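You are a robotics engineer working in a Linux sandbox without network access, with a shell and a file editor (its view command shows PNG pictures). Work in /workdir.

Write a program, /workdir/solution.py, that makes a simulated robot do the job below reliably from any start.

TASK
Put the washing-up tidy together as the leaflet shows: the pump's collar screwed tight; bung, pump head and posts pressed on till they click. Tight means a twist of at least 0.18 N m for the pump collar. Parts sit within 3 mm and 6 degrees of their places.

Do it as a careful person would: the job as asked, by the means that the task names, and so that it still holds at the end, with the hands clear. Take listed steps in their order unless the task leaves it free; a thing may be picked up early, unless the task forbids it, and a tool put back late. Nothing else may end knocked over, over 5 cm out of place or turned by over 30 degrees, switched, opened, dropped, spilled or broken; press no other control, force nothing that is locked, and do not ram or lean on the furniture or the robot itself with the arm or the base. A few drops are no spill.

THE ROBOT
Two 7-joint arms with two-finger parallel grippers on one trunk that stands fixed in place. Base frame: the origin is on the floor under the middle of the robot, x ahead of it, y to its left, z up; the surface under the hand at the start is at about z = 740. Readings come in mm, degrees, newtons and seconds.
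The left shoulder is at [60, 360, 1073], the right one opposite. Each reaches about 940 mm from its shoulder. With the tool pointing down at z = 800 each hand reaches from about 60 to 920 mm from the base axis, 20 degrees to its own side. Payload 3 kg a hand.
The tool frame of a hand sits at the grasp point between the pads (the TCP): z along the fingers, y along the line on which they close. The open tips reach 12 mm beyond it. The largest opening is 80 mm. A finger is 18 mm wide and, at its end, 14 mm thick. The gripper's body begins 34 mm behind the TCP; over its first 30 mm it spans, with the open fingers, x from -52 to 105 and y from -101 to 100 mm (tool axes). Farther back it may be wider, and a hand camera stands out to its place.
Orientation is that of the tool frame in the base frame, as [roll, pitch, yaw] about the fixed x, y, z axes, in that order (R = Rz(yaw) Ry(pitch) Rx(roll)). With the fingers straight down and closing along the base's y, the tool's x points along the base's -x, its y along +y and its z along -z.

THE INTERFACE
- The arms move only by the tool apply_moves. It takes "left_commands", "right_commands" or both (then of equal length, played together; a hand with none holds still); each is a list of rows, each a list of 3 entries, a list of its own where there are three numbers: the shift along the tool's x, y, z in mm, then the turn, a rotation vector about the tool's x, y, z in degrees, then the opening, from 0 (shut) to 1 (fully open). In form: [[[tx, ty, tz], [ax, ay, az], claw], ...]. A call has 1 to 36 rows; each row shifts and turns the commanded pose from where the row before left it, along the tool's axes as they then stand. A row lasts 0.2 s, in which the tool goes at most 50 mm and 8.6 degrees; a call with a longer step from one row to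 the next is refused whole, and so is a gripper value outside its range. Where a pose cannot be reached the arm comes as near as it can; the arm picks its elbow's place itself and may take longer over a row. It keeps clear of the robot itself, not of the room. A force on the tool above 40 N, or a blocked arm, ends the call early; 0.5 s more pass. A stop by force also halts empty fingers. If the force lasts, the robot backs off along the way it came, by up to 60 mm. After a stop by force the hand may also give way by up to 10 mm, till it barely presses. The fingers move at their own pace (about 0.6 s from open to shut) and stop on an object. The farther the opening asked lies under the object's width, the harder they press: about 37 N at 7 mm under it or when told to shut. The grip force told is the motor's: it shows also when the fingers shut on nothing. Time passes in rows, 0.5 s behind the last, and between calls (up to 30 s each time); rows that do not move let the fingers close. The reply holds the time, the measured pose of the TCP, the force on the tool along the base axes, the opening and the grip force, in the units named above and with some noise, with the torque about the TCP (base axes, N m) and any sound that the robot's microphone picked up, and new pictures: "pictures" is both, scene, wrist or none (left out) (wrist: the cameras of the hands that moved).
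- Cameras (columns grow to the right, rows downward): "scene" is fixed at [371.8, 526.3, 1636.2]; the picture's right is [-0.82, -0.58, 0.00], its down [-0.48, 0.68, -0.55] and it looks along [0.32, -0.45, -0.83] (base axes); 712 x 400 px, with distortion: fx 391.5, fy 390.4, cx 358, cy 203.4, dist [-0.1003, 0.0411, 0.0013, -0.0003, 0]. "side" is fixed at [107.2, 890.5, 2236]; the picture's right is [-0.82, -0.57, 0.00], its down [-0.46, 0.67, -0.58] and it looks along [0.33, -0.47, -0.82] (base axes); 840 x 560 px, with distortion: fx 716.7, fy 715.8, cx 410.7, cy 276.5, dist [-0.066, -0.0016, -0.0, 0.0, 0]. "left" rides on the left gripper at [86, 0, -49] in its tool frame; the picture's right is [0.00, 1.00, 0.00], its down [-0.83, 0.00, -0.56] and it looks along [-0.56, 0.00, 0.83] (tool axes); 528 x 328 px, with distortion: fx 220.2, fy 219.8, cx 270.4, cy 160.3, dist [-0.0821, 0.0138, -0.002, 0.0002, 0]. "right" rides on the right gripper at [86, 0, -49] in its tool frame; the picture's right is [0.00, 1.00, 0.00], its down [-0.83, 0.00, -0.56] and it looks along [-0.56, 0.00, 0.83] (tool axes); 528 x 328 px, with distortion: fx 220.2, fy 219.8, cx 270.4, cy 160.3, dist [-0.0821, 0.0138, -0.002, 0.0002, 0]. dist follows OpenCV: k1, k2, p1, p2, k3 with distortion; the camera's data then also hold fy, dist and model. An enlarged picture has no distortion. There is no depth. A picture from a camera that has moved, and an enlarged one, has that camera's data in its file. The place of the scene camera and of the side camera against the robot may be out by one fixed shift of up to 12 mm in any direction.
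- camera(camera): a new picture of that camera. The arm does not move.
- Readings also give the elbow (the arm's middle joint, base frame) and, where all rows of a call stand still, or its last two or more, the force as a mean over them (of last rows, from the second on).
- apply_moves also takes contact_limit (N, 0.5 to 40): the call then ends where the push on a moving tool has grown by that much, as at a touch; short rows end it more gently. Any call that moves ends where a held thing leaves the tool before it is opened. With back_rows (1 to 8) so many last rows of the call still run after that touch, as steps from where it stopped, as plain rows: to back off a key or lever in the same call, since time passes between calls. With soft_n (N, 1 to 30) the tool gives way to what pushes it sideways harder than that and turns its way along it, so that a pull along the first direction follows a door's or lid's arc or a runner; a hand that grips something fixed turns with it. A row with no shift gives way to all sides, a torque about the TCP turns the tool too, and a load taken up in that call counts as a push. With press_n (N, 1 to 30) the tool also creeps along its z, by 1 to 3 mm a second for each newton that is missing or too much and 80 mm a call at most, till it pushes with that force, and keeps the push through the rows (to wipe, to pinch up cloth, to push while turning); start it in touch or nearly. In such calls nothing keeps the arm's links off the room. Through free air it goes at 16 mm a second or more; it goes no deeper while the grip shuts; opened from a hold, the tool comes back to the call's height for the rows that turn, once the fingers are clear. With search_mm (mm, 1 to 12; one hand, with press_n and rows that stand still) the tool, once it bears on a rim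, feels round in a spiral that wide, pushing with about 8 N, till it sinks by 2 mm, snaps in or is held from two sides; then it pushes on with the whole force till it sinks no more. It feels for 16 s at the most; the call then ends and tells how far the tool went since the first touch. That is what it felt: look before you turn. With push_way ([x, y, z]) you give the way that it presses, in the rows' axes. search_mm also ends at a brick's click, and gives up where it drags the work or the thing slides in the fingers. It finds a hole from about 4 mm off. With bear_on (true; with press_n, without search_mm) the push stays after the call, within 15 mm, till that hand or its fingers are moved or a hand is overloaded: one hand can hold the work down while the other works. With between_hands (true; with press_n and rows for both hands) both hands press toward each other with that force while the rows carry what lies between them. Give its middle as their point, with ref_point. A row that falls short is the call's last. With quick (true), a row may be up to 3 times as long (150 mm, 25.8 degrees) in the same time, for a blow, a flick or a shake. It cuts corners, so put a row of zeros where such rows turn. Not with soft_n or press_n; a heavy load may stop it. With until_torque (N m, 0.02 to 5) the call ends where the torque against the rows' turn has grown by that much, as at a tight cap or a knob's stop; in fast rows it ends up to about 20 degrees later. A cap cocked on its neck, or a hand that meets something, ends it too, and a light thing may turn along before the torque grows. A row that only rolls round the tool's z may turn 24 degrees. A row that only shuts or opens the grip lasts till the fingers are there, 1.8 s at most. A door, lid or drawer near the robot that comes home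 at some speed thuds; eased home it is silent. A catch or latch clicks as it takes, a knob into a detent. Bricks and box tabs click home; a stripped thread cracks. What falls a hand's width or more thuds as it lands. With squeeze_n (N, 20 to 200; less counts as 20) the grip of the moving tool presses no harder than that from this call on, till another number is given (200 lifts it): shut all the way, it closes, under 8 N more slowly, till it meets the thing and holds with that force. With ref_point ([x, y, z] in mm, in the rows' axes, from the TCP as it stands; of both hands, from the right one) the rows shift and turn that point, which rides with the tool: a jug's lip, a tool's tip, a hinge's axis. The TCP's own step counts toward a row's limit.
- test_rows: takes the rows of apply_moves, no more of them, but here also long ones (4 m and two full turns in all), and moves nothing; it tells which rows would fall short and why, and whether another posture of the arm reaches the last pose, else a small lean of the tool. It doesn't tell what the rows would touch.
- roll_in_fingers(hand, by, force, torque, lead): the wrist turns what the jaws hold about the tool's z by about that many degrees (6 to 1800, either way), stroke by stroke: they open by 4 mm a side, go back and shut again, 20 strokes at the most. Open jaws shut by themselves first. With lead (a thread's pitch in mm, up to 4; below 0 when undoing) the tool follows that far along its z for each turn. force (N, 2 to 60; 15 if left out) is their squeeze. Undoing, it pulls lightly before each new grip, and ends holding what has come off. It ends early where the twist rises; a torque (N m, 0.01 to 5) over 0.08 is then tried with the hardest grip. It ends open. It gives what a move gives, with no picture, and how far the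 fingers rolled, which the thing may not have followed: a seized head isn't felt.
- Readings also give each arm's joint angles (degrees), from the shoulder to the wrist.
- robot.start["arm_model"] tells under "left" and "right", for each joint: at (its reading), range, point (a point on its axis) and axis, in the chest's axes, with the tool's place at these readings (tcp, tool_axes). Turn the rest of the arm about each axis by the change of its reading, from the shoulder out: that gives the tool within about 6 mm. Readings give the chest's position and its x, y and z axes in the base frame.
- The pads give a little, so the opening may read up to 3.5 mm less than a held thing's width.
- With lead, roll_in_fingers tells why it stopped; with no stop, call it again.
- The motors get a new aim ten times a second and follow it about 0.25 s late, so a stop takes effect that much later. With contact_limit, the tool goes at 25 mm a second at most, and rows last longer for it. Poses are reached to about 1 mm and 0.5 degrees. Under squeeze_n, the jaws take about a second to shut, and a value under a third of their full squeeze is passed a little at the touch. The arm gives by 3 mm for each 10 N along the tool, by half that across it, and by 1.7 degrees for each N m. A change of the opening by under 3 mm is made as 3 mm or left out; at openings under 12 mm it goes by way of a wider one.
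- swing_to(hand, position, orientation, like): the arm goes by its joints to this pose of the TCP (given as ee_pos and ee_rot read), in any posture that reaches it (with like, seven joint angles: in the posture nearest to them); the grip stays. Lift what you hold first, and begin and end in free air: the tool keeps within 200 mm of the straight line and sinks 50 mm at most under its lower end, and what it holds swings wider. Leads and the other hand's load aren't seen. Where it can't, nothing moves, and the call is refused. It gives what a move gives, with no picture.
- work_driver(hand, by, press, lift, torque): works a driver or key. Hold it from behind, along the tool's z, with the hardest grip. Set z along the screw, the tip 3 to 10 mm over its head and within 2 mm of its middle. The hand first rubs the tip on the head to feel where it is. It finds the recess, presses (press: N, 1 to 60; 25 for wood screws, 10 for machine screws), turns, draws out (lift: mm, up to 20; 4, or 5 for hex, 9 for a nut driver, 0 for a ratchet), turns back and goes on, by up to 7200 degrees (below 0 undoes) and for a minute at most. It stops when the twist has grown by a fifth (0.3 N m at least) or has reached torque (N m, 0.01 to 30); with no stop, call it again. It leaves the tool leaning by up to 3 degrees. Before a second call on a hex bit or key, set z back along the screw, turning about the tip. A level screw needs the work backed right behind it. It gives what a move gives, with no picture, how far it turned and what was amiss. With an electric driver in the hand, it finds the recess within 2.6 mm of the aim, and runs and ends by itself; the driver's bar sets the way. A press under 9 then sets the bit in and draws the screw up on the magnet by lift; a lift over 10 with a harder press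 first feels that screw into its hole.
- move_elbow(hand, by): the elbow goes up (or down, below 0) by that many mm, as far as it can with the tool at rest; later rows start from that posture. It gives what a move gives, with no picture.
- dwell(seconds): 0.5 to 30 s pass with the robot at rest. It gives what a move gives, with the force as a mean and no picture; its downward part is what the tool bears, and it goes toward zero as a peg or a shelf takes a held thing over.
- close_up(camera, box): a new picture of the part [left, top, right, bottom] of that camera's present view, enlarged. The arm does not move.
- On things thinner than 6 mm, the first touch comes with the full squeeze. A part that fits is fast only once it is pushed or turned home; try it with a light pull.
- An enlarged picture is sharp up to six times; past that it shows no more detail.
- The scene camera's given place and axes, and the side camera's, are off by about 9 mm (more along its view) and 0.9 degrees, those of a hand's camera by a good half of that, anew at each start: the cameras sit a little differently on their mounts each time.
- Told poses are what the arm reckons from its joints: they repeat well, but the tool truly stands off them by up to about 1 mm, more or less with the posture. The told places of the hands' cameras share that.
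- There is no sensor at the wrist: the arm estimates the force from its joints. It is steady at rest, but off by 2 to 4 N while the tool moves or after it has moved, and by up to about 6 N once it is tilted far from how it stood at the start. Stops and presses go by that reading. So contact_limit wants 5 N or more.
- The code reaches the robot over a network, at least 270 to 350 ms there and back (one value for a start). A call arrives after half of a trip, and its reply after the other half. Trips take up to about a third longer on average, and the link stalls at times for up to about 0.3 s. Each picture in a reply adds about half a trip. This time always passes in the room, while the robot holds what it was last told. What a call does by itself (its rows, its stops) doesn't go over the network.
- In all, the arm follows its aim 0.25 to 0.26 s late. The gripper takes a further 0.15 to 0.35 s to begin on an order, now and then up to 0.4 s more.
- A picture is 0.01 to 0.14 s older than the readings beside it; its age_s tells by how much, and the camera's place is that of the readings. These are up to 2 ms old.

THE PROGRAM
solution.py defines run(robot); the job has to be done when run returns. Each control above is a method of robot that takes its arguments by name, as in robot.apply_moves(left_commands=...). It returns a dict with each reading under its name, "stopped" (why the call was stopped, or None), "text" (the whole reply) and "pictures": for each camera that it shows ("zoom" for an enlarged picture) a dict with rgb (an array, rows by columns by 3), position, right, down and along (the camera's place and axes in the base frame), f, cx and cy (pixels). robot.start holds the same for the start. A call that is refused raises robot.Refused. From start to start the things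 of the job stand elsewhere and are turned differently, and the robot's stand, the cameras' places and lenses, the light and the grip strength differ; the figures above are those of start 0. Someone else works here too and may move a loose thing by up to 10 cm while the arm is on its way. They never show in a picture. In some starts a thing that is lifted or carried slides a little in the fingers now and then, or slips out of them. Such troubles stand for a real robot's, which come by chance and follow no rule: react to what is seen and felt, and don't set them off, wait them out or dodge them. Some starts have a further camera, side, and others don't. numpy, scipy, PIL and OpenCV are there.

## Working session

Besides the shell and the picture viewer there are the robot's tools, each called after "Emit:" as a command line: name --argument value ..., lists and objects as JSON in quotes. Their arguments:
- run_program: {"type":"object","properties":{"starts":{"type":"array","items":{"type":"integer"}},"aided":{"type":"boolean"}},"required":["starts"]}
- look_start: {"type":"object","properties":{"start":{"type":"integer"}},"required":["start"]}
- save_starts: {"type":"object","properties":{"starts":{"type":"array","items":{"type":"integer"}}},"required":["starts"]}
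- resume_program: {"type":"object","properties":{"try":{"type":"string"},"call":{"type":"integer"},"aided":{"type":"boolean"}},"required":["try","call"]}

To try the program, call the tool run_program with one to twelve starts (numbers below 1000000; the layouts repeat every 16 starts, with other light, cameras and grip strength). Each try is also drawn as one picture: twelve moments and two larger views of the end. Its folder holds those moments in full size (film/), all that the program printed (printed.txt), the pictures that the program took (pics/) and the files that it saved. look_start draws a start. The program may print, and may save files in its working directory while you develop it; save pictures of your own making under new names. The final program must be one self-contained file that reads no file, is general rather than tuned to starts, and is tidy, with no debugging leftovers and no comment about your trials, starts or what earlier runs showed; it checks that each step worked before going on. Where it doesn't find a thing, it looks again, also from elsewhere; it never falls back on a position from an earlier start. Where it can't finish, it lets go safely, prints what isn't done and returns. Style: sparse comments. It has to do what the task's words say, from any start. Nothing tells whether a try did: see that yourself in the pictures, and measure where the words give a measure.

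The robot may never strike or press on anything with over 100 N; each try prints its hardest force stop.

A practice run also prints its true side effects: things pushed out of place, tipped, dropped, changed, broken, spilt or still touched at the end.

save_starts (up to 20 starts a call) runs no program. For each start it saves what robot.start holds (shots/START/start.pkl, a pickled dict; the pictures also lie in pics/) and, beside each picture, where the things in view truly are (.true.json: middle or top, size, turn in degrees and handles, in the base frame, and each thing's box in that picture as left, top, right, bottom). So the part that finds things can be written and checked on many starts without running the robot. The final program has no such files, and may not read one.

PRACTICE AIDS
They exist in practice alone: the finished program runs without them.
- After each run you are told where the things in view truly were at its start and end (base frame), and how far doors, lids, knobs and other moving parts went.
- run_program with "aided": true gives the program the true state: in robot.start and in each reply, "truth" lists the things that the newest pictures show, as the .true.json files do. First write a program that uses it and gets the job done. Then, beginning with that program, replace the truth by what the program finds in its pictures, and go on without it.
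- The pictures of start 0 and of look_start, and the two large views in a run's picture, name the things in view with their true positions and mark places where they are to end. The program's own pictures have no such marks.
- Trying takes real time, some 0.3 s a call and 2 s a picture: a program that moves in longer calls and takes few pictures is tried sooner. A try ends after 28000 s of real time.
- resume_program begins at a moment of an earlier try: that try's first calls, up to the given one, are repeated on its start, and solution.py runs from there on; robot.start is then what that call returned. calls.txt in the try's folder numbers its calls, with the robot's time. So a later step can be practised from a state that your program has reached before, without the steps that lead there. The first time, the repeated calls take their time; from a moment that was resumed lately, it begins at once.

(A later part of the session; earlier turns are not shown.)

```bash
cd /workdir && cat src/d_find.py src/e_arm.py
```

```text
# ---------------------------------------------------------------- finding things without a guess

def learn_wood(views):
    """Sets a camera's table tone to the commonest woody one on the table's plane."""
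    grid, tones = np.mgrid[380:860:6, -480:480:6, TABLE:TABLE + 1].reshape(3, -1).T, []
    for view in views:
        uv = view.project(grid)
        u, v = uv[view.inside(uv)].astype(int).T
        tones.append(tone(view.image[v, u]))
    tones = np.vstack(tones)
    wood = np.array([0.28, 0.44])
    for width in (2, 1.5, 1, 1, 1, 1):
        near = (np.abs(tones[:, :2] - wood) < width * np.array([0.05, 0.08])).all(1)
        wood = np.median(tones[near, :2], axis=0)
    views[0].lens.wood = np.float32([*wood, np.median(tones[near, 2])])


class Scan:
    """The evidence of several views, gathered in level layers over a patch of the table."""
    CELL, LAYER, BORDER = 3.0, 10.0, 85

    def __init__(self, views, low, high):
        self.views, self.low = views, np.array(low, float)
        self.size = ((np.array(high) - low) / self.CELL).astype(int)
        self.evidence = functools.lru_cache(5)(lambda cue: [view.evidence(cue) for view in views])
        self.layers = {}

    def layer(self, cue, level):
        if (cue, level) not in self.layers:
            self.layers[cue, level] = self.gather(cue, level)
        return self.layers[cue, level]

    def gather(self, cue, level):
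        total = 0
        for view, evidence in zip(self.views, self.evidence(cue)):
            lens = np.array([[view.f, 0, view.centre[0]], [0, view.f, view.centre[1]], [0, 0, 1]])
            plane = (inv(view.camera) @ shift(*self.low, TABLE + level * self.LAYER))[:3, [1, 0, 3]]
            total += cv2.warpPerspective(evidence, lens @ plane * [self.CELL, self.CELL, 1], self.size[::-1],
                                         flags=cv2.INTER_LINEAR | cv2.WARP_INVERSE_MAP)
        total = np.pad(total, self.BORDER)
        return total if cue == "seen" else total / np.maximum(self.layer("seen", level), 1.3)

    @staticmethod
    @functools.lru_cache(None)
    def template(kind, rest):
        """Sample points of a resting thing: on its edges, with their tangents, and in and around its body."""
        T, rng = kind.rests[rest], np.random.default_rng(0)
        eyes = apply(inv(T), [(0, 0, 900), (-400, 0, 700), (200, 350, 700), (200, -350, 700)])
        points, tangents = map(np.vstack, zip(*[kind.shape.edges(eye, 2.0) for eye in eyes]))
        some = rng.choice(len(points), 110)
        skin = kind.shape.skin(max(2, kind.shape.reach // 20))
        skin = skin[~kind.shape.hides(eyes[0], skin, 4)]
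        around = skin[rng.choice(len(skin), 3000)] + unit(rng.normal(size=(3000, 3)) * [1, 1, 0]) @ T[:3, :3] * 11
        around = around[kind.shape.distance(around) > 6][:40]
        return (apply(T, points[some]), tangents[some] @ T[:3, :3].T,
                apply(T, skin[rng.choice(len(skin), 40)]), apply(T, around))

    def score(self, kind, rest, yaw):
        points, tangents, body, around = self.template(kind, rest)
        twice, upright = 2 * (np.arctan2(tangents[:, 1], tangents[:, 0]) + np.radians(yaw)), abs(tangents[:, 2]) > 0.8
        total = np.zeros(self.size, np.float32)
        for cue, at, weights in (("cos", points, np.cos(twice) * ~upright), ("sin", points, np.sin(twice) * ~upright),
                                 ("upright", points, upright * 1.0), (kind.colour, body, np.full(len(body), kind.vivid)),
                                 (kind.colour, around, np.full(len(around), -kind.vivid))):
            cells = apply(turn("z", yaw), at + 3 * UP) / [self.CELL, self.CELL, self.LAYER]
            for (i, j, level), weight in zip(np.round(cells).astype(int) + [self.BORDER, self.BORDER, 0], weights):
                if abs(weight) > 0.15:
                    patch = self.layer(cue, level)[i:i + self.size[0], j:j + self.size[1]]
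                    cv2.scaleAdd(patch, weight / len(at), total, total)
        return total

    def guesses(self, kind, rests):
        """Likely poses of a kind of thing, the best first."""
        found, kept = [], []
        for rest in rests:
            for yaw in kind.yaws(rest):
                score = self.score(kind, rest, yaw)
                peaks = np.argwhere(score == cv2.dilate(score, np.ones((7, 7))))
                found += [(score[i, j], rest, yaw, self.low + self.CELL * np.array([i, j]))
                          for i, j in peaks[np.argsort(-score[tuple(peaks.T)])[:40]]]
        for _, rest, yaw, place in sorted(found, key=lambda guess: -guess[0]):
            if not any(rest == r and abs(wrap(yaw - y)) < 35 and np.linalg.norm(place - p) < 0.25 * kind.shape.reach
                       for r, y, p in kept):
                kept.append((rest, yaw, place))
                yield shift(*place, TABLE + 3) @ turn("z", yaw) @ kind.rests[rest]

    def leaflet(self):
        """The leaflet faces the robot: a band of paper with bare table before it and at both its ends."""
        paper = self.layer("white", 0)
        ends = cv2.blur(paper, (12, 8))
        score = (np.roll(cv2.blur(paper, (136, 12)), -7, 0) - np.roll(cv2.blur(paper, (136, 6)), 4, 0)
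                 - 0.4 * (np.roll(ends, (-4, 78), (0, 1)) + np.roll(ends, (-4, -78), (0, 1))))
        cell = np.array(np.unravel_index(score.argmax(), score.shape)) - self.BORDER
        return shift(*(self.low + self.CELL * cell + [96, 0]), TABLE) @ turn("z", -90)


def showing(views, shape, T, most=5):
    """The views that show most of a thing."""
    points = apply(T, shape.corners)[::1 + len(shape.corners) // 40]
    shown = []
    for view in views:
        uv = view.project(points)
        u, v = uv[view.inside(uv)].astype(int).T
        size = view.f / np.linalg.norm(points.mean(0) - view.camera[:3, 3])
        shown.append(view.unscreened[v, u].sum() / len(points) * size ** 0.5)
    return [views[i] for i in np.argsort(shown)[::-1][:most] if shown[i] > 0.25 * max(shown)]


def likeness(views, kind, T, others):
    """The shares of a thing's edges and of its colour that the views bear out."""
    matches = np.array([view.match(kind.shape, T, others) for view in views]).reshape(-1, 2)
    skin, tints = apply(T, kind.shape.skin(max(2, kind.shape.reach // 8))), []
    for view in views:
        uv = view.project(skin)
        shown = np.flatnonzero(view.inside(uv))
        u, v = np.round(uv[shown[~view.hidden(skin[shown], others)]]).astype(int).T
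        tints.extend(tinted(tone(view.image[v, u]) - view.lens.wood, kind.colour))
    return matches[:, 0] @ matches[:, 1] / (matches[:, 1].sum() + 5), sum(tints) / (len(tints) + 5)


class Thing:
    """A thing on the table, or one that is fitted and so moves with the base."""

    def __init__(self, kind, T):
        self.kind, self.local, self.base = kind, T, None

    @property
    def pose(self):
        return self.local if self.base is None else self.base.pose @ self.local

    @pose.setter
    def pose(self, T):
        self.local = T if self.base is None else inv(self.base.pose) @ T

    @property
    def middle(self):
        return apply(self.pose, self.kind.shape.middle)


class Bench:
    """What is known to be on the table."""

    def __init__(self):
        self.things, self.surveyed, self.brink = [], False, np.zeros((0, 2))

    def named(self, name):
        return [thing for thing in self.things if thing.kind.name == name]

    def solids(self, but=None):
        return [(thing.kind.shape, thing.pose) for thing in self.things if thing is not but]

    def cloud(self, but=None):
        points = [apply(T, shape.skin(10 if shape is LEAFLET else 4)) for shape, T in self.solids(but)]
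        points += [apply(leaflet.pose, WALL.skin(20)) for leaflet in self.named("leaflet")]
        points = np.vstack(points + [np.zeros((0, 3))])
        return points[points[:, 2] > TABLE + 3]

    def ground(self, points):
        """The height of the table or tray under the points; until the survey, one that is over any part."""
        height = np.full(np.shape(points)[:-1], TABLE if self.surveyed else TABLE + 175)
        for thing in self.named("pump tray") + self.named("rail tray"):
            within = np.abs(apply(inv(thing.pose), points)[..., :2]) < thing.kind.shape.solids[0].half[:2]
            height = np.where(within.all(-1), np.maximum(height, TABLE + 5), height)
        return height

    def taken(self, kind, T, but):
        """Whether another part already stands there."""
        skin = apply(T, kind.shape.skin(max(4, kind.shape.reach // 8)))
        return "tray" not in kind.name and any(
            (thing.kind.shape.distance(apply(inv(thing.pose), skin)) < 2).mean() > 0.3 for thing in self.things
            if thing is not but and "tray" not in thing.kind.name
            and np.linalg.norm(thing.middle - skin.mean(0)) < thing.kind.shape.reach + kind.shape.reach)

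    def refit(self, views, kind, T, reach, but=None, rise=0.6, lean=0.3):
        """Fits a loose thing about a guess; returns the pose and the shares of edges and colour that are borne out."""
        others, upright = self.solids(but), abs(T[2, 2]) > 0.99
        if rise > 1 and (kind.name == "bar" or not upright):
            lean = max(lean, 5)
        yaw = 0.1 if kind.fold == ROUND and upright else min(20, 60 * reach / kind.shape.reach)
        T = fit(views, kind.shape, T, [reach, reach, rise, lean, lean, yaw], others)
        corners = apply(T, kind.shape.corners)
        above = (corners[:, 2] - (self.ground(corners) if corners[:, 2].min() > TABLE + 2.5 else TABLE)).min()
        if rise > 1 and (above < 2.5 or "tray" in kind.name or not self.surveyed):
            T = shift(z=TABLE - corners[:, 2].min() if not self.surveyed or "tray" in kind.name else -above) @ T
            T = polish(views, kind.shape, T, shift(*apply(T, kind.shape.middle)), T, np.array([2, 2, 0.1, 0.1, 0.1, 2]), others)
        if kind.fold == ROUND and not upright:
            T = T @ turn("z", heading(T[:3, :3].T @ np.cross(UP, T[:3, 2])))
        return T, *likeness(views, kind, T, others)

    def search(self, scan, kind, rests, but=None):
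        """The pose of a kind of thing that the scan's views bear out best, or None."""
        free = (T for T in scan.guesses(kind, rests) if not self.taken(kind, T, but))
        found = [self.refit(showing(scan.views, kind.shape, T), kind, T, 10, but, rise=7)
                 for T in itertools.islice(free, kind.guesses * len(rests))]
        found = [(edges + 0.5 * min(colour, 0.6), T) for T, edges, colour in found
                 if edges > (0.3 if "tray" in kind.name else 0.48) and colour > 0.25 and not self.taken(kind, T, but)]
        return max(found, key=lambda one: one[0], default=(0, None))


# ---------------------------------------------------------------- moving an arm

class Trouble(Exception):
    """A step did not go as planned; the message says how."""


def dot(a, b):
    return (a * b).sum(-1, keepdims=True)


class Arm:
    """Keeps the commanded pose (aim), the measured one (at) and what the hand holds."""

    def __init__(self, robot, name):
        self.robot, self.name, self.side = robot, name, 1 if name == "left" else -1
        self.shoulder = np.add(robot.start["chest position"], robot.start["arm_model"][name]["point"][0])
        self.lens, self.load, self.held, self.heard = Lens(), None, None, ""
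        self.read(robot.start)
        self.aim, self.opening = self.at, min(80, self.width)

    def read(self, reply):
        R = Rotation.from_euler("xyz", reply[f"{self.name}_ee_rot"], degrees=True).as_matrix()
        self.at, self.width = pose(R, reply[f"{self.name}_ee_pos"]), reply[f"{self.name}_grip_width"]
        self.twist, self.stopped = reply[f"{self.name}_wrist_torque"][2], reply.get("stopped") or ""
        self.heard += str(reply.get("heard") or "")

    def posture(self, T):
        """For tool poses, with the elbow up: wrist, elbow, the wrist's bend, its swing aside, and the hand's roll."""
        z, flange = T[..., :3, 2], T[..., :3, 3] - 207 * T[..., :3, 2]
        wrist = flange - 88 * unit((flange - self.shoulder) * [1, 1, 0])
        for _ in range(4):
            stretch = np.linalg.norm(wrist - self.shoulder, axis=-1, keepdims=True)
            along, left = unit(wrist - self.shoulder), unit(np.cross(UP, wrist - self.shoulder))
            cos = np.clip((326.6 ** 2 + stretch ** 2 - 392.8 ** 2) / (2 * 326.6 * stretch), -1, 1)
            elbow = self.shoulder + 326.6 * (cos * along + np.sqrt(1 - cos ** 2) * np.cross(along, left))
            forearm = 0.978 * unit(wrist - elbow) + 0.21 * np.cross(left, unit(wrist - elbow))
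            square = forearm - dot(forearm, z) * z
            sense = np.where(dot(square, np.cross(z, left)) < 0, -1, 1)
            out = unit(square) * sense
            wrist = flange - 88 * out
        bend = sense * np.arccos(np.clip(dot(forearm, z), -1, 1))
        swing = np.arccos(np.clip(dot(np.cross(out, z), left), -1, 1))
        roll = self.side * np.arctan2(dot(np.cross(out, T[..., :3, 0]), z), -dot(out, T[..., :3, 0]))
        bend, swing, roll = np.degrees([bend, swing, roll])[..., 0]
        return wrist, elbow, bend, swing, wrap(roll + 45) - 45

    def strain(self, T):
        """A cost for holding the tool at these poses, infinite out of reach."""
        wrist, _, bend, swing, roll = self.posture(T)
        stretch = np.linalg.norm(wrist - self.shoulder, axis=-1)
        tilt = np.degrees(np.arccos(np.clip(-T[..., 2, 2], -1, 1)))
        excess = [(stretch - 660) / 18, (330 - stretch) / 30, (30 - bend) / 14, (swing - 45) / 18,
                  (abs(roll + 45) - 70) / 35, tilt / 22, (-60 - self.side * T[..., 1, 3]) / 80]
        able = (stretch < 718) & (stretch > 240) & (bend > -20) & (bend < 150) & (abs(roll + 45) < 155) & (tilt < 65)
        return np.where(able, (np.maximum(excess, 0) ** 2).sum(0), np.inf)

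    def bodies(self, T, opening):
        wrist, elbow = self.posture(T)[:2]
        return [(fingers(round(opening)), T), (PALM, T), (FOREARM, pose(aligning(UP, elbow - wrist), wrist))]

    def coordinates(self, T):
        """Place, tilt and a yaw that is unwrapped as the last joint goes."""
        tilt = aligning(-UP, T[:3, 2])
        near = heading(T[:3, 3] - self.shoulder) + self.side * self.posture(T)[4]
        return np.r_[T[:3, 3], rotvec(tilt)[:2], near + wrap(heading(tilt.T @ -T[:3, 0]) - near)]

    @staticmethod
    def placed(c):
        return pose(rotation([c[3], c[4], 0]), c[:3]) @ turn("z", c[5]) @ DOWN

    def leg(self, a, b, pace):
        """Poses, one a row, that ease from coordinates a to b."""
        degrees = np.linalg.norm(b[3:5] - a[3:5]) + abs(b[5] - a[5])
        rows = max(np.linalg.norm(b[:3] - a[:3]) / pace, degrees / 7.5)
        if rows < 0.002:
            return []
        speeds = np.r_[0.3, 0.65, np.ones(int(np.ceil(rows)) - 1), 0.65, 0.3] if rows > 0.3 else np.ones(1)
        return [self.placed(a + (b - a) * f) for f in np.cumsum(speeds) / speeds.sum()]

    def rows(self, poses):
        steps = [unstep(inv(a) @ b).tolist() for a, b in zip([self.aim, *poses], poses)]
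        return {f"{self.name}_commands": [[d[:3], d[3:], self.opening / 80] for d in steps]}

    def play(self, poses, **options):
        """Runs the poses, one a row; returns whether all were run."""
        for first in range(0, len(poses), 36):
            some = poses[first:first + 36]
            self.read(self.robot.apply_moves(**self.rows(some), pictures="none", **options))
            if self.stopped:
                way = unit(some[-1][:3, 3] - self.aim[:3, 3])
                along = shift(*way * (way @ (self.at - self.aim)[:3, 3])) @ self.aim
                self.aim = along if "contact_limit" in options and gap(along, self.at)[0] < 5 else self.at
                if "left the tool" in self.stopped and self.load is not None:
                    self.load.pose = self.at @ self.held
                    name, self.load = self.load.kind.name, None
                    raise Trouble(f"the {name} slipped out of the fingers")
                return False
            self.aim = some[-1]
        return True

    def able(self, route):
        """Whether the robot says that it can follow a route of coordinates."""
        count = max(1, 34 // (len(route) - 1))
        poses = [self.placed(a + (b - a) * (k + 1) / count) for a, b in zip(route, route[1:]) for k in range(count)]
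        return "every row is in reach" in self.robot.test_rows(**self.rows(poses))["text"]

    def follow(self, route, pace=None):
        """Goes through free air along a route of coordinates."""
        pace = pace or (30 if self.load else 45)
        if not self.play([T for a, b in zip(route, route[1:]) for T in self.leg(a, b, pace)]):
            raise Trouble(f"the {self.name} arm was stopped: {self.stopped}")
        error = unstep(inv(self.aim) @ self.at)
        far = np.linalg.norm(error[:3]) > 3 or np.linalg.norm(error[3:]) > 2
        self.aim = self.aim @ step(error * (1 if far else 0.3))
        if far:
            raise Trouble(f"the {self.name} arm fell short of its aim")

    def line(self, T, pace=None):
        a, b = self.coordinates(self.aim), self.coordinates(T)
        b[5] = a[5] + wrap(b[5] - a[5])
        self.follow([a, b], pace)

    def trim(self, T):
        """Takes out what is left of the error between the tool and a pose close by."""
        for _ in range(4):
            distance, degrees = gap(self.at, T)
            if distance < 0.25 and degrees < 0.15:
                break
            self.play([self.aim @ inv(self.at) @ T])

    def feel(self, vector, force, pace=4.0):
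        """Shifts the tool until it meets this force; returns whether it did."""
        count = int(np.ceil(np.linalg.norm(vector) / pace))
        return not self.play([shift(*np.multiply(vector, (k + 1) / count)) @ self.aim for k in range(count)],
                             contact_limit=force)

    def grip(self, opening):
        self.opening = min(80, opening)
        self.play([self.aim] * 2)

    def look(self, points, screens=()):
        """An enlarged picture of the hand's camera that holds the points."""
        q = apply(inv(self.at @ MOUNT @ step(self.lens.offset)), points)
        xy = np.clip(q[:, :2] / np.maximum(q[:, 2:], 1), -1.5, 1.5)
        r2 = dot(xy, xy)
        size = np.array([528, 328])
        uv = np.clip(size / 2 + 220 * xy * (1 - 0.08 * r2 + 0.014 * r2 * r2), 0, size)
        half = size / 2 * np.clip(((uv.max(0) - uv.min(0) + 20) / size).max(), 1 / 6, 1)
        middle = np.clip((uv.max(0) + uv.min(0)) / 2, half, size - half)
        return self.close_up([*middle - half, *middle + half], screens)

    def close_up(self, box, screens=()):
        picture = self.robot.close_up(camera=self.name, box=[float(v) for v in box])["pictures"]["zoom"]
        return View(picture, self.lens, [(fingers(round(self.width)), self.at), *screens])
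```

```bash
cd /workdir && cat src/f_plan.py debug.py
```

```text
# ---------------------------------------------------------------- planning

STANDOFF = 70
Move = collections.namedtuple("Move", "cost arm width take put")


def clearance(shape, T, cloud, far=30.0):
    near = cloud[((cloud - apply(T, shape.middle)) ** 2).sum(1) < (shape.reach + far) ** 2]
    near = apply(inv(T), near)
    near = near[((near > shape.corners.min(0) - far) & (near < shape.corners.max(0) + far)).all(1)]
    return min(far, shape.distance(near).min()) if len(near) else far


def lowest(shape, T):
    return (T[..., 2, :3] @ shape.corners.T).min(-1) + T[..., 2, 3]


def opening_for(width):
    return min(80, round(width + 14))


class Planner:
    def __init__(self, bench, arms):
        self.bench, self.arms, self.banned = bench, arms, []

    def route(self, arm, goal):
        """Coordinates that lead up, over and down, no higher than need be."""
        a, b = arm.coordinates(arm.aim), arm.coordinates(goal)
        cloud = self.bench.cloud(arm.load)
        shares = np.linspace(0, 1, 2 + int(np.linalg.norm((b - a) * [1, 1, 0, 3, 3, 2]) / 22))

        def clear(c):
            T = arm.placed(c)
            bodies = arm.bodies(T, max(arm.opening, arm.width))
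            bodies += [(arm.load.kind.shape, T @ arm.held)] if arm.load else []
            return all(lowest(*body) > self.bench.ground(c[:3]) + 15 and clearance(*body, cloud) > 17 for body in bodies)

        for height in np.arange(max(a[2], b[2]), 1300, 20):
            over = [np.r_[c[:2], height, c[3:]] for c in (a, b)]
            if all(clear(over[0] + (over[1] - over[0]) * share) for share in shares):
                return [a, *over, b]
        raise Trouble("there is no clear way for the hand")

    def crowding(self, arm, T, opening, cloud):
        """A cost for how near the hand comes to things at a grip and on its ways in and out."""
        ways = [T @ shift(z=-d) for d in (0, 10, 25, 45, STANDOFF)]
        ways += [shift(z=d) @ P for P, rises in ((T, (15, 45, 90)), (ways[-1], (40, 100))) for d in rises]
        least = np.full(3, 30.0)
        for P in ways:
            least = np.minimum(least, [clearance(*body, cloud) for body in arm.bodies(P, opening)])
            if (least < [0.8, 3.5, 8]).any():
                return np.inf
        return (np.maximum(([5, 18, 28] - least) / [2.5, 6, 8], 0) ** 2).sum()

    def strains(self, arm, tools, opening):
        ground = self.bench.ground(tools[..., :3, 3])
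        above = ((lowest(fingers(opening), tools) > ground + 0.9) & (lowest(PALM, tools) > ground + 3.5)
                 & (arm.posture(tools)[0][..., 2] > ground + 95))
        strains = np.where(above, arm.strain(tools), np.inf)
        for banned, T in self.banned:
            if banned is arm:
                strains[np.abs(tools - T)[..., :3, :].max(-2) @ [1, 1, 1, 0.004] < 0.15] = np.inf
        return strains

    def best(self, arm, tools, opening, cloud, limit=np.inf):
        """The cheapest of some tool poses and its cost, if that is under the limit."""
        strains, found = self.strains(arm, tools, opening), None
        for k in np.argsort(strains):
            if strains[k] >= limit:
                break
            cost = strains[k] + self.crowding(arm, tools[k], opening, cloud)
            if cost < limit:
                limit, found = cost, tools[k]
        return (limit, found) if found is not None else (np.inf, None)

    def move(self, thing, start, goals, limit=np.inf):
        """The cheapest way to take a thing at the start pose and put it at one of the goals, or None."""
        kind, options, found = thing.kind, [], None
        rest = self.bench.cloud(thing)
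        cloud = np.vstack([rest, apply(start, kind.shape.skin(4))])
        for arm, (grip, width, cost) in itertools.product(self.arms, kind.grips):
            takes, opening = start @ kind.twins @ grip, opening_for(width)
            first = cost + self.strains(arm, takes, opening).min()
            if first < limit:
                puts = (np.array(goals)[:, None] @ kind.twins @ grip).reshape(-1, 4, 4)
                options.append((first, self.strains(arm, puts, opening).min(), cost, arm, width, takes, puts))
        for first, second, cost, arm, width, takes, puts in sorted(options, key=lambda option: option[0] + option[1]):
            if first + second >= limit:
                break
            more, take = self.best(arm, takes, opening_for(width), cloud, limit - second - cost)
            if take is not None:
                most, put = self.best(arm, puts, opening_for(width), rest, limit - more - cost)
                if put is not None:
                    limit = cost + more + most
                    found = Move(limit, arm, width, take, put @ inv(take) @ start)
        return found

    def room(self, but, above=0):
        """A function for the distance from table points to the nearest thing that stands higher than above."""
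        cloud = self.bench.cloud(but)
        points = np.vstack([cloud[cloud[:, 2] > TABLE + above, :2], self.bench.brink[:0 if above else None], [[0, 0]]])
        tree = cKDTree(np.unique(np.round(points / 5), axis=0) * 5)
        return lambda places: tree.query(places[..., :2], distance_upper_bound=200)[0].clip(0, 200)

    def spots(self, thing, count=4):
        """Free places on the table, well apart, the roomiest first."""
        grid = np.mgrid[450:780:15, -330:400:15].reshape(2, -1).T.astype(float)
        room, tall = self.room(thing)(grid), self.room(thing, 40)(grid)
        cost = (np.maximum([(thing.kind.shape.reach + 80 - room) / 20, (170 - tall) / 40], 0) ** 2).sum(0)
        cost += (((grid - [560, 0]) / [120, 300]) ** 2).sum(1) + 100 * (room < thing.kind.shape.reach + 10)
        found = []
        for place in grid[np.argsort(cost)[:np.count_nonzero(cost < 100)]]:
            if len(found) < count and all(np.linalg.norm(place - other) > 130 for other in found):
                found.append(place)
        return found

    def laid(self, thing, rests):
        """Poses in which a thing could be set down on the table."""
        kind = thing.kind
        return [shift(*spot, TABLE) @ turn("z", yaw) @ kind.rests[rest] for spot in self.spots(thing) for rest in rests
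                for yaw in range(0, 360 if rest else max(30, 360 // kind.fold), 30)]

    def promise(self, thing, poses, goal):
        """For each pose, a bound on the cost of taking the thing from there to its goal."""
        kind, bounds = thing.kind, np.full(len(poses), np.inf)
        for arm, (grip, width, cost) in itertools.product(self.arms, kind.grips):
            cost += self.strains(arm, goal @ kind.twins @ grip, opening_for(width)).min()
            if cost < np.inf:
                takes = np.array(poses)[:, None] @ kind.twins @ grip
                bounds = np.minimum(bounds, cost + self.strains(arm, takes, opening_for(width)).min(1))
        return bounds

    def fitting(self, thing, goal):
        """The next move toward a goal, and whether it ends there; otherwise it sets the thing down to be taken anew."""
        direct = self.move(thing, thing.pose, [goal])
        if direct and direct.cost < 16:
            return direct, True
        limit, found = direct.cost - 4 if direct else np.inf, None
        poses = self.laid(thing, thing.kind.steady)
        bounds = self.promise(thing, poses, goal)
        for k in np.argsort(bounds)[:40]:
            if bounds[k] >= limit:
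                break
            first = self.move(thing, thing.pose, [poses[k]], 2 * (limit - bounds[k]))
            second = first and self.move(thing, poses[k], [goal], limit - first.cost / 2)
            if second:
                limit, found = first.cost / 2 + second.cost, first
        if not (found or direct):
            better = [T for T in poses if T[2, 2] > thing.pose[2, 2] + 0.5]
            found = self.move(thing, thing.pose, better or [T for T in poses if T[2, 2] > thing.pose[2, 2] - 0.3] or poses)
        if not (found or direct):
            raise Trouble(f"the {thing.kind.name} lies where neither hand can take it")
        return (found, False) if found else (direct, True)

    def base_places(self, base):
        """Poses of the base from which both hands can work at ease, the best first, with their costs."""
        poses = np.array([base.pose] + [shift(x, y, TABLE) @ turn("z", yaw) for x in range(490, 680, 20)
                                        for y in range(-120, 170, 20) for yaw in range(0, 360, 15)])

        def spots(*points):
            return (poses[:, None] @ np.array([[*p, 0, 1] for p in points])[..., None])[..., :3, 0]

        outline = spots(*itertools.product(np.linspace(-132, 132, 9), (-60, 0, 60)))
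        room = self.room(base)(outline).min(1)
        tall = self.room(base, 45)(spots((WELL, ROW), (0, ROW), (RING, ROW))).min(1)
        excess = [(75 - room) / 22, (190 - tall) / 35, (430 - outline[..., 0].min(1)) / 25]
        for arm, points in zip(self.arms, ([(WELL, ROW), (0, ROW)], [BOSS, (-BOSS[0], BOSS[1]), (RING, ROW)])):
            excess += list((np.linalg.norm((spots(*points) - arm.shoulder)[..., :2], axis=-1).T - 620) / 55)
        costs = (np.maximum(excess, 0) ** 2).sum(0) + 1000 * (room < 14)
        costs[0] -= 1.5
        return [(costs[k], poses[k], k == 0) for k in np.argsort(costs)]

    def viewpoints(self, arm, target, distance, slant, yaws=range(0, 360, 20)):
        """Tool poses from which the camera looks at a target, at a slant from straight down."""
        return np.array([shift(*target) @ turn("z", yaw) @ turn("y", -slant) @ DOWN @ shift(z=-distance) @ ACROSS
                         @ inv(MOUNT) for yaw in yaws])


# ---- development hooks
import pickle, time, traceback
np.set_printoptions(suppress=True, precision=1, linewidth=220)
LOG = open("log.txt", "w", buffering=1)
NM={'tidy base':'base','square soap flask':'flask','pump tube':'tube','sponge divider':'divider','brush holder':'cup','bamboo bar':'bar','pump collar':'collar','pump head':'head','drain bung':'bung','rail post':'post','pump insert':'pump tray','rail insert':'rail tray','tidy leaflet':'leaflet'}
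D = dict(n=0, depth=0, truth=[], clock=0, views=0, job=None)
def log(*a): print("%4d %4.0f %s" % (D["n"], D["clock"], "  " * D["depth"]) + " ".join(str(x) for x in a), file=LOG)
def show(x):
    if isinstance(x, np.ndarray) and x.shape == (4, 4): return "<%.1f %.1f %.1f t%.1f y%.1f>" % (*x[:3, 3], min(angle(x[:3, 2], UP), angle(x[:3, 2], -UP)), heading(x[:, 0]))
    if isinstance(x, Thing): return x.kind.name + show(x.pose)
    if isinstance(x, (Arm, Kind, Seat)): return x.name
    if isinstance(x, Move): return "Move(%.1f %s w%.0f %s -> %s)" % (x.cost, x.arm.name, x.width, show(x.take), show(x.put))
    if isinstance(x, View): return "v%d" % x.n
    if isinstance(x, (float, np.floating)): return "%.2f" % x
    if isinstance(x, (tuple, list)): return "(" + " ".join(show(y) for y in x[:4]) + ")"
    if isinstance(x, np.ndarray): return str(x) if x.size < 7 else "arr"
    return str(x) if isinstance(x, (int, str, bool, np.bool_, type(None))) else "."
def err(kind, T):
    m = apply(T, kind.shape.middle); c = [np.array(t["centre"]) - m for t in D["truth"] if NM.get(t["name"]) == kind.name]
    ts = [t for t in D["truth"] if NM.get(t["name"]) == kind.name]
    if not c: return ""
    k = int(np.argmin(np.linalg.norm(c, axis=1)))
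    return "truth-est %s tilt %s dyaw %.1f" % (c[k], ts[k]["tilt"], wrap(ts[k]["yaw"] - heading(T[:, 0]), 360 / kind.fold))
class Spy:
    def __init__(s, robot): s.r, s.start, s.Refused = robot, robot.start, robot.Refused
    def __getattr__(s, name):
        def call(**kw):
            r = getattr(s.r, name)(**kw); D["n"] += 1; D["clock"] = r.get("clock", D["clock"])
            if r.get("truth"): D["truth"] = r["truth"]
            h = "left" if "left_commands" in kw or kw.get("hand") == "left" else "right"
            if name == "test_rows":
                if "every row" not in r["text"]: log("test_rows", r["text"][:300].replace("\n", " "))
            elif name != "close_up" and (r.get("stopped") or r.get("heard") or "contact_limit" in kw or name != "apply_moves"):
                log("~", name[:5], kw.get("contact_limit", ""), np.array(r[h + "_ee_pos"]), "F", r[h + "_force"], "T", r[h + "_wrist_torque"][2], "w", r[h + "_grip_width"], r.get("heard") or "", r.get("fingers rolled") or "", (r.get("stopped") or "")[:70])
            return r
        return call
def trace(cls, name, after=None, enter=True):
    f = getattr(cls, name)
    def g(self, *a, **k):
        t0 = time.process_time()
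        if enter: log(name, *[show(x) for x in a])
        D["depth"] += 1
        try: r = f(self, *a, **k)
        finally: D["depth"] -= 1
        dt = time.process_time() - t0
        if r is not None or after or not enter: log(name, "=", show(r), after(self, r, *a) if after else "", "[%.0fs]" % dt if dt > 2 else "")
        return r
    setattr(cls, name, g)
def draw(view, items, tag):
    im = cv2.resize(view.rgb[:, :, ::-1], None, fx=1.5, fy=1.5, interpolation=cv2.INTER_CUBIC)
    for sh, T in items:
        _, uv, _ = view.outline(sh, T, [i for i in items if i[1] is not T], 700)
        for u in np.round((uv + .5) * 1.5 - .5).astype(int): im[u[1], u[0]] = (255, 0, 255)
    im = im[::-1, ::-1].copy(); cv2.putText(im, "v%d %s" % (view.n, tag), (3, 14), 0, .5, (0, 255, 255), 1)
    cv2.imwrite("v%03d.png" % view.n, im)
_vinit = View.__init__
def vinit(self, picture, lens, screens):
    _vinit(self, picture, lens, screens); D["views"] += 1; self.n = D["views"]; D["view"] = self
    job = D["job"]; arm = [a for a in job.arms if a.lens is lens][0]
    pickle.dump(dict(jpg=cv2.imencode(".png", self.rgb)[1], pic={k: v for k, v in picture.items() if k != "rgb"}, hand=arm.name, offset=lens.offset, wood=lens.wood, at=arm.at, width=arm.width,
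                     load=arm.load and arm.load.kind.name, held=arm.held, things=[(t.kind.name, t.pose) for t in job.bench.things], truth=D["truth"]), VIEWS); VIEWS.flush()
VIEWS = open("views.pkl", "wb")
View.__init__ = vinit
def after_sight(job, r, view, thing, *a): draw(view, job.bench.solids(), "sight " + thing.kind.name); return show(thing) + " " + err(thing.kind, thing.pose)
def after_inspect(job, r, arm, *a):
    draw(r, job.bench.solids(), "held")
    return "%s held %s m %.2f %s" % (show(arm.load), unstep(inv(D["held"]) @ arm.held), r.match(arm.load.kind.shape, arm.load.pose, job.bench.solids(arm.load))[0], err(arm.load.kind, arm.load.pose))
def after_height(job, r, arm, thing, goal): draw(D["view"], job.bench.solids(), "height"); return show(thing) + " m %.2f " % D["view"].match(thing.kind.shape, thing.pose, job.bench.solids(thing))[0] + err(thing.kind, thing.pose)
def after_pick(job, r, thing, move): D["held"] = move.arm.held; return "w %.1f" % move.arm.width
def after_survey(job, r):
    return "\n" + "\n".join("            " + show(t) for t in job.bench.things) + "\n            " + " ".join(str(a.lens.offset) for a in job.arms)
trace(Job, "sight", after_sight, False); trace(Job, "inspect", after_inspect, False); trace(Job, "height", after_height, False); trace(Job, "pick", after_pick); trace(Job, "survey", after_survey)
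for n in "seek set_down insert press poke_home screw fit_part centre_base calibrate bring".split(): trace(Job, n)
trace(Planner, "fitting", None, False); trace(Bench, "search", lambda b, r, scan, kind, *a: kind.name, False)
_refit = Bench.refit
def refit(self, views, kind, T, reach, but=None, **k):
    r = _refit(self, views, kind, T, reach, but, **k)
    if not k: log("refit", kind.name, "%.2f/%.2f" % r[1:], "moved", unstep(inv(T) @ r[0]))
    return r
Bench.refit = refit
_tinit = Trouble.__init__
def tinit(self, text): Exception.__init__(self, text); log("TROUBLE", text)
Trouble.__init__ = tinit
def run(robot):
    D["job"] = job = Job(Spy(robot))
    try: job.run()
    except Exception: log(traceback.format_exc()); raise
    finally: log("cpu %.0f" % time.process_time())
```

```bash
cd /workdir && cat src/g_job.py
```

```text
# ---------------------------------------------------------------- the job

# A part's pose on the base, how far above it the part meets a rim, and whether it clicks.
Seat = collections.namedtuple("Seat", "name place entry clicks")
LEAFLET_STEPS = (
    Seat("bung", shift(0, ROW, 13.2), 7, True),
    Seat("flask", shift(WELL, ROW, FLOOR), 22, False),
    Seat("tube", shift(WELL, ROW, FLOOR + 14), 82, False),
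    Seat("collar", shift(WELL, ROW, FLOOR + 94), 40, False),
    Seat("head", shift(WELL, ROW, FLOOR + 121), 13, True),
    Seat("divider", shift(-SLOT, ROW, FLOOR), 24, False),
    Seat("divider", shift(SLOT, ROW, FLOOR), 24, False),
    Seat("cup", shift(RING, ROW, FLOOR), 10.6, False),
    Seat("post", shift(-BOSS[0], BOSS[1], 13.4), 13, True),
    Seat("post", shift(*BOSS, 13.4), 13, True),
    Seat("bar", shift(0, BOSS[1], 163.4), 13, False))
HOSTS = {"tube": ("flask", 96), "collar": ("flask", 96), "head": ("tube", 120)}
THREAD, TWIST = 9.0, 0.3
POKES = [(0, 0)] + [(r * np.cos(a), r * np.sin(a)) for r, n in ((1.1, 4), (2.2, 8)) for a in np.arange(n) * 2 * np.pi / n]


def around(shape, T, margin):
    points = apply(T, shape.corners)
    return np.vstack([points + margin * np.array(d) for d in itertools.product((-1, 1), (-1, 1), (0,))])


class Job:
    def __init__(self, robot):
        self.robot, self.bench = robot, Bench()
        self.arms = [Arm(robot, "left"), Arm(robot, "right")]
        self.planner = Planner(self.bench, self.arms)
        self.base, self.fitted = None, {}

    # ------------------------------------------------------------ getting about

    def travel(self, arm, T):
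        for other in self.arms:
            if other is not arm:
                self.park(other)
        self.go(arm, T)

    def go(self, arm, T):
        route = self.planner.route(arm, T)
        if not arm.able(route):
            self.planner.banned.append((arm, T))
            raise Trouble(f"the {arm.name} arm cannot get to {np.round(T[:3, 3])}")
        arm.follow(route)

    def park(self, arm):
        if arm.side * arm.aim[1, 3] < 380 or arm.aim[2, 3] < 1060 or arm.aim[0, 3] > 560:
            self.go(arm, shift(470, 480 * arm.side, 1100) @ DOWN)

    def watch(self, target, distance, slant, yaws=range(0, 360, 20), arms=None):
        """Brings a free hand's camera to look at a point; returns that arm."""
        cloud, found = self.bench.cloud(), []
        for arm, extra in itertools.product(arms or self.arms, (0, 15)):
            tools = self.planner.viewpoints(arm, target, distance + 4 * extra, slant + extra, yaws)
            cost, T = self.planner.best(arm, tools, 80, cloud)
            found += [(cost + extra / 3, arm, T)] if T is not None else []
        if not found:
            raise Trouble(f"no camera can look at {np.round(target)}")
        _, arm, T = min(found, key=lambda one: one[0])
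        arm.opening = 80
        self.travel(arm, T)
        return arm

    # ------------------------------------------------------------ finding things

    def sweep(self):
        """Pictures of the whole table, from three places with each hand."""
        views = []
        for arm in self.arms:
            arm.opening, own = 80, []
            for x, y, pitch in ((530, 100, -19), (680, 270, -20), (530, 400, -19)):
                self.travel(arm, shift(x, y * arm.side, 1105) @ turn("y", -pitch) @ DOWN)
                own += [arm.close_up([u, v, u + 284, v + 176]) for u in (0, 244) for v in (0, 152)]
            if arm.lens.wood is None:
                learn_wood(own)
            views += own
        return Scan(views, (280, -640), (1080, 740))

    def calibrate(self, guess):
        """Looks at the base from several sides with each hand, to learn how the cameras sit."""
        views = []
        for arm in self.arms:
            ahead = heading(guess[:3, 3] - arm.shoulder)
            for yaw in (-75, 0, 75):
                with contextlib.suppress(Trouble):
                    self.watch(guess[:3, 3], 320, 22, ahead + yaw + np.array([-10, 0, 10]), [arm])
                    views.append(arm.look(around(BASE, guess, 15)))
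        return calibrate(views, guess, [14, 14, 10, 1.2, 1.2, 3])

    def survey(self):
        """Finds everything that is not yet fitted."""
        scan = self.sweep()
        if not self.bench.surveyed:
            guess = self.bench.search(scan, KINDS["base"], [0])[1]
            found = None if guess is None else self.calibrate(guess)
            if found is None:
                raise Trouble("the base was not found")
            self.base, self.bench.surveyed = Thing(KINDS["base"], flat(found)), True
            scan = Scan(scan.views, (280, -640), (1080, 740))
        else:
            self.relocate(self.base, scan)
        self.bench.things = [self.base, *self.fitted.values()]
        self.bench.brink = scan.low + scan.CELL * (np.argwhere(scan.layer("white", 0) > 0.8) - scan.BORDER)
        guess = scan.leaflet()
        T, edges, _ = self.bench.refit(showing(scan.views, LEAFLET, guess), KINDS["leaflet"], guess, 20)
        self.bench.things.append(Thing(KINDS["leaflet"], T if edges > 0.5 else guess))
        for kind in list(KINDS.values())[2:]:
            for _ in range(2 if kind.name in ("divider", "post") else 1)[len(self.bench.named(kind.name)):]:
                usual = [0, 1] if kind.name == "bung" else [0]
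                worth, T = self.bench.search(scan, kind, usual)
                if worth < 0.85 and len(kind.rests) > 1:
                    T = self.bench.search(scan, kind, range(len(kind.rests)))[1]
                if T is not None:
                    self.bench.things.append(Thing(kind, T))

    def relocate(self, thing, scan):
        worth, T = self.bench.search(scan, thing.kind, range(len(thing.kind.rests)), thing)
        if T is not None:
            thing.pose = T
        return T is not None

    def seek(self, thing):
        """Looks for a thing near where it last was, and failing that over the whole table."""
        centre, views = np.r_[thing.middle[:2], TABLE], []
        reach = 135 + thing.kind.shape.reach
        self.bench.things.remove(thing)
        try:
            arms = None
            for yaws in (range(-70, -10, 10), range(20, 80, 10)):
                with contextlib.suppress(Trouble):
                    arms = [self.watch(centre, 2 * reach + 50, 20, yaws, arms)]
                    views.append(arms[0].look(around(LEAFLET, shift(*centre) @ np.diag([0, 0, 0, 1]), 0.8 * reach)))
            found = views and self.relocate(thing, Scan(views, centre[:2] - reach, centre[:2] + reach))
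        finally:
            self.bench.things.append(thing)
        if not found:
            self.survey()

    def sight(self, view, thing, reach):
        """Corrects a loose or fitted thing's place from one picture; returns whether the picture shows it."""
        T, edges, colour = self.bench.refit([view], thing.kind, thing.pose, reach, thing)
        if edges > 0.5 and colour > 0.15:
            thing.pose = T
        return edges > 0.5 and colour > 0.15

    # ------------------------------------------------------------ taking and putting

    def pick(self, thing, move):
        arm, planned = move.arm, thing.pose
        arm.opening = opening_for(move.width)
        try:
            self.travel(arm, move.take @ shift(z=-STANDOFF))
        except Trouble:
            self.planner.banned.append((arm, move.take))
            raise
        if not self.sight(arm.look(around(thing.kind.shape, planned, 12)), thing, 7):
            self.seek(thing)
            raise Trouble(f"the {thing.kind.name} was not where it had been seen")
        take = thing.kind.nearest(thing.pose, planned) @ inv(planned) @ move.take
        if self.planner.crowding(arm, take, arm.opening, self.bench.cloud()) == np.inf and gap(take, move.take)[0] > 2:
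            raise Trouble(f"the {thing.kind.name} has to be taken another way")
        arm.line(take @ shift(z=-32))
        arm.trim(take @ shift(z=-32))
        arm.feel(32 * take[:3, 2], 9)
        if (take - arm.at)[:3, 3] @ take[:3, 2] < 3:
            arm.grip(0)
        if not -4 < arm.width - move.width < 4.5 or arm.opening:
            arm.grip(opening_for(move.width))
            arm.line(take @ shift(z=-STANDOFF))
            self.planner.banned.append((arm, move.take))
            self.seek(thing)
            raise Trouble(f"the hand missed the {thing.kind.name}")
        arm.load, arm.held = thing, shift(y=-(inv(arm.at) @ take)[1, 3]) @ inv(arm.at) @ thing.pose
        arm.line(shift(z=22) @ arm.aim, 7)

    def bring(self, arm, goals, rise):
        """Carries the load over the easiest of some goals; returns that goal."""
        thing, width = arm.load, arm.width
        tools = (np.array(goals)[:, None] @ thing.kind.twins @ inv(arm.held)).reshape(-1, 4, 4)
        for _ in range(4):
            T = self.planner.best(arm, shift(z=1) @ tools, opening_for(width), self.bench.cloud(thing))[1]
            if T is None:
                break
            route = self.planner.route(arm, shift(z=rise - 1) @ T)
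            if arm.able(route + [arm.coordinates(T)]):
                arm.follow(route)
                return shift(z=-1) @ T @ arm.held
            self.planner.banned.append((arm, T))
        raise Trouble(f"the {thing.kind.name} cannot be put down as it is held")

    def inspect(self, arm, points=np.zeros((0, 3))):
        """A picture of the load and some points; corrects how the load sits in the fingers."""
        shape = arm.load.kind.shape
        view = arm.look(np.vstack([around(shape, arm.at @ arm.held, 10), points]))
        others, before = self.bench.solids(arm.load), arm.at @ arm.held
        for doubt in ([2.5, 1.6, 2.5, 1, 3, 1.5], [9, 2, 12, 2, 20, 3]):
            T = fit([view], shape, before, doubt, others, arm.at)
            if view.match(shape, T, others)[0] > 0.5:
                arm.held = inv(arm.at) @ arm.load.kind.nearest(T, before) if arm.load.kind.fold == ROUND else inv(arm.at) @ T
                break
        arm.load.pose = arm.at @ arm.held
        return view

    def release(self, arm):
        if arm.load:
            arm.load.pose, arm.load = arm.at @ arm.held, None
        arm.grip(opening_for(arm.width))
        arm.line(arm.aim @ shift(z=-STANDOFF), 20)

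    def set_down(self, arm, goals):
        thing = arm.load
        goal = self.bring(arm, goals, 24)
        self.inspect(arm)
        T = shift(z=12) @ thing.kind.nearest(goal, thing.pose) @ inv(arm.held)
        if lowest(fingers(round(arm.width)), T) > TABLE + 10:
            arm.line(T)
        arm.feel([0, 0, TABLE - 6 - lowest(thing.kind.shape, arm.aim @ arm.held)], 6.5, 2)
        self.release(arm)
        thing.pose = shift(z=TABLE - lowest(thing.kind.shape, thing.pose)) @ thing.pose
        if not self.sight(arm.look(around(thing.kind.shape, thing.pose, 20)), thing, 14):
            self.seek(thing)

    def free_hands(self):
        """Sets down what a hand still holds, as it is held if no steady pose can be had."""
        for arm in self.arms:
            if arm.load:
                with contextlib.suppress(Trouble):
                    self.set_down(arm, self.planner.laid(arm.load, arm.load.kind.steady))
            if arm.load:
                T = pose((arm.at @ arm.held)[:3, :3], [0, 0, 0])
                T = shift(z=TABLE - lowest(arm.load.kind.shape, T)) @ T
                self.set_down(arm, [shift(*spot) @ turn("z", yaw) @ T for spot in self.planner.spots(arm.load)
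                                    for yaw in range(0, 360, 45)])

    def centre_base(self):
        """Moves the base to where both hands can work on it, unless it stands there."""
        for _, T, stays in self.planner.base_places(self.base)[:60]:
            move = None if stays else self.planner.move(self.base, self.base.pose, [T], 25)
            if move:
                self.pick(self.base, move)
                self.set_down(move.arm, [T])
            if move or stays:
                return

    # ------------------------------------------------------------ fitting a part

    def goal(self, seat):
        T = self.base.pose @ seat.place
        if seat.name in HOSTS:
            host, height = HOSTS[seat.name]
            T[:2, 3] = apply(self.bench.named(host)[0].pose, [0, 0, height])[:2]
        return T

    def align(self, arm, seat, rise):
        """Looks at the load and its seat, and brings the one to a height right over the other."""
        mouth = shift(z=seat.entry) @ self.goal(seat)
        view = self.inspect(arm, apply(mouth, list(itertools.product((-45, 45), (-45, 45), (-20, 0)))))
        if seat.name in HOSTS:
            self.sight(view, self.bench.named(HOSTS[seat.name][0])[0], 4)
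        elif not self.sight(view, self.base, 7):
            raise Trouble("the base is not where it was")
        T = shift(z=rise) @ arm.load.kind.nearest(self.goal(seat), arm.load.pose) @ inv(arm.held)
        arm.line(shift(z=max(0, arm.aim[2, 3] - T[2, 3])) @ T, 10)
        arm.feel([0, 0, T[2, 3] - arm.aim[2, 3] - 0.01], 8)
        return T

    def insert(self, arm, seat):
        """Lowers the load into its seat, feeling round for the way in where it meets a rim."""
        def left():
            return (arm.at @ arm.held)[2, 3] - self.goal(seat)[2, 3]

        self.bring(arm, [self.goal(seat)], seat.entry + 12)
        for k, poke in enumerate([(0, 0), *POKES]):
            if k in (0, 1, 6):
                T = self.align(arm, seat, seat.entry + 3)
            else:
                arm.line(shift(*poke) @ T, 10)
            arm.trim(shift(*poke) @ T)
            arm.feel([0, 0, -left() - 4], 11, 4 if seat.entry > 20 else 2)
            if left() < (seat.entry - 3 if seat.clicks else 2.5):
                return
            arm.line(shift(z=seat.entry + 3 - left()) @ arm.aim, 10)
        raise Trouble(f"the {seat.name} does not go into its place")

    def press(self, arm, travel, force):
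        """Pushes straight down with a force; returns whether there was a click since the last time it was heard."""
        if not arm.feel([0, 0, -travel - 0.3 * force], force, 1.2):
            arm.line(shift(z=arm.at[2, 3] - arm.aim[2, 3]) @ arm.aim)
        return "snap" in arm.heard

    def poke_home(self, thing):
        """Presses a part home with the shut fingertips."""
        top = shift(*apply(thing.pose, [0, 0, thing.kind.shape.corners[:, 2].max()]) + (12.3 + 8) * UP)
        tools, cloud = top @ np.array([turn("z", yaw) for yaw in range(0, 360, 15)]) @ DOWN, self.bench.cloud(thing)
        _, T, arm = min(((*self.planner.best(arm, tools, 0, cloud), arm) for arm in self.arms), key=lambda one: one[0])
        if T is None:
            raise Trouble(f"no hand can press on the {thing.kind.name}")
        arm.opening, arm.heard = 0, ""
        self.travel(arm, shift(z=12) @ T)
        arm.feel([0, 0, -24], 7)
        clicked = self.press(arm, 8, 33)
        arm.line(shift(z=STANDOFF) @ T)
        arm.grip(60)
        return arm, clicked

    def height(self, arm, thing, goal):
        """How far above a goal a picture shows the part, or None where it is not on that seat."""
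        shape, others = thing.kind.shape, self.bench.solids(thing)
        goal = thing.kind.nearest(goal, thing.pose)
        start = shift(z=np.clip(thing.pose[2, 3] - goal[2, 3], 0, 12)) @ goal
        view = arm.look(around(shape, start, 15))
        T = hunt([view], shape, start, start, [1.2, 1.2, 9, 1, 1, 3], others)
        T = polish([view], shape, T, start, start, np.array([0.4, 0.4, 9, 0.7, 0.7, 2]), others)
        if view.match(shape, T, others)[0] > 0.45:
            thing.pose = T
            return T[2, 3] - goal[2, 3]
        return None

    def screw(self, collar, seat):
        """Turns the collar down its thread and tightens it."""
        T = self.goal(seat)
        T[:2, 3], T[2, 3] = collar.pose[:2, 3], collar.pose[2, 3] + 19
        tools, cloud = T @ collar.kind.twins @ DOWN, self.bench.cloud(collar)
        _, T, arm = min(((*self.planner.best(arm, tools, 56, cloud), arm) for arm in self.arms), key=lambda one: one[0])
        if T is None:
            raise Trouble("no hand can reach the collar")
        arm.opening = 56
        self.travel(arm, shift(z=40) @ T)
        self.sight(arm.look(around(COLLAR, collar.pose, 15)), collar, 5)
        T[:2, 3] = collar.pose[:2, 3]
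        seated = self.goal(seat)[2, 3] - THREAD + 19
        for _ in range(6):
            arm.line(T)
            arm.trim(T)
            arm.read(self.robot.roll_in_fingers(hand=arm.name, by=360, force=15, torque=TWIST, lead=3))
            arm.aim, arm.opening = arm.at, 56
            T = shift(z=max(arm.at[2, 3], seated) - T[2, 3]) @ T
            if "twist" in arm.stopped:
                break
        arm.line(T)
        arm.trim(T)
        arm.grip(0)
        rest, twist = arm.twist, 0
        for _ in range(20):
            arm.play([arm.aim @ turn("z", 2)] * 3)
            twist = max(twist, arm.twist - rest)
            if twist > TWIST:
                break
        self.release(arm)
        return arm, twist

    def fit_part(self, index):
        """Takes a part to its seat, by way of the table if the hand has to take it anew; returns whether it got there."""
        seat = LEAFLET_STEPS[index]
        loose = [thing for thing in self.bench.named(seat.name) if thing.base is None]
        if not loose:
            self.survey()
            raise Trouble(f"the {seat.name} was not found")
        plans = []
        for thing in loose:
            try:
                plans.append((thing, *self.planner.fitting(thing, self.goal(seat))))
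            except Trouble:
                if thing is loose[-1] and not plans:
                    self.seek(thing)
                    raise
        thing, move, direct = min(plans, key=lambda plan: plan[1].cost + 20 * (not plan[2]))
        self.pick(thing, move)
        arm = move.arm
        try:
            if not direct:
                self.set_down(arm, [move.put])
                return False
            arm.heard = ""
            self.insert(arm, seat)
            clicked = seat.clicks and self.press(arm, 8, 28)
        except Trouble as trouble:
            if not arm.load:
                self.seek(thing)
            raise trouble
        self.release(arm)
        T, thing.base, self.fitted[index] = thing.pose, self.base, thing
        thing.pose = T
        self.secure(index, arm, clicked)
        return True

    def secure(self, index, arm, clicked):
        """Checks that a part that was let go is on its seat, and presses or screws it home."""
        seat, thing = LEAFLET_STEPS[index], self.fitted[index]
        height = self.height(arm, thing, self.goal(seat))
        if height is not None and seat.clicks and not clicked:
            arm, clicked = self.poke_home(thing)
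            height = self.height(arm, thing, self.goal(seat))
        if height is not None and seat.name == "collar":
            arm, twist = self.screw(thing, seat)
            height = self.height(arm, thing, shift(z=-THREAD) @ self.goal(seat))
        print(seat.name, height, clicked)

    def attempt(self, action, tries):
        for _ in range(tries):
            try:
                self.free_hands()
                if action() is not False:
                    return True
            except Trouble as trouble:
                print(trouble)
        return False

    def run(self):
        if not self.attempt(self.survey, 3):
            return
        self.attempt(self.centre_base, 4)
        for index, seat in enumerate(LEAFLET_STEPS):
            if not self.attempt(functools.partial(self.fit_part, index), 7):
                print("Not done:", ", ".join(seat.name for seat in LEAFLET_STEPS[index:]))
                break
        for arm in self.arms:
            self.park(arm)


def run(robot):
    Job(robot).run()
```

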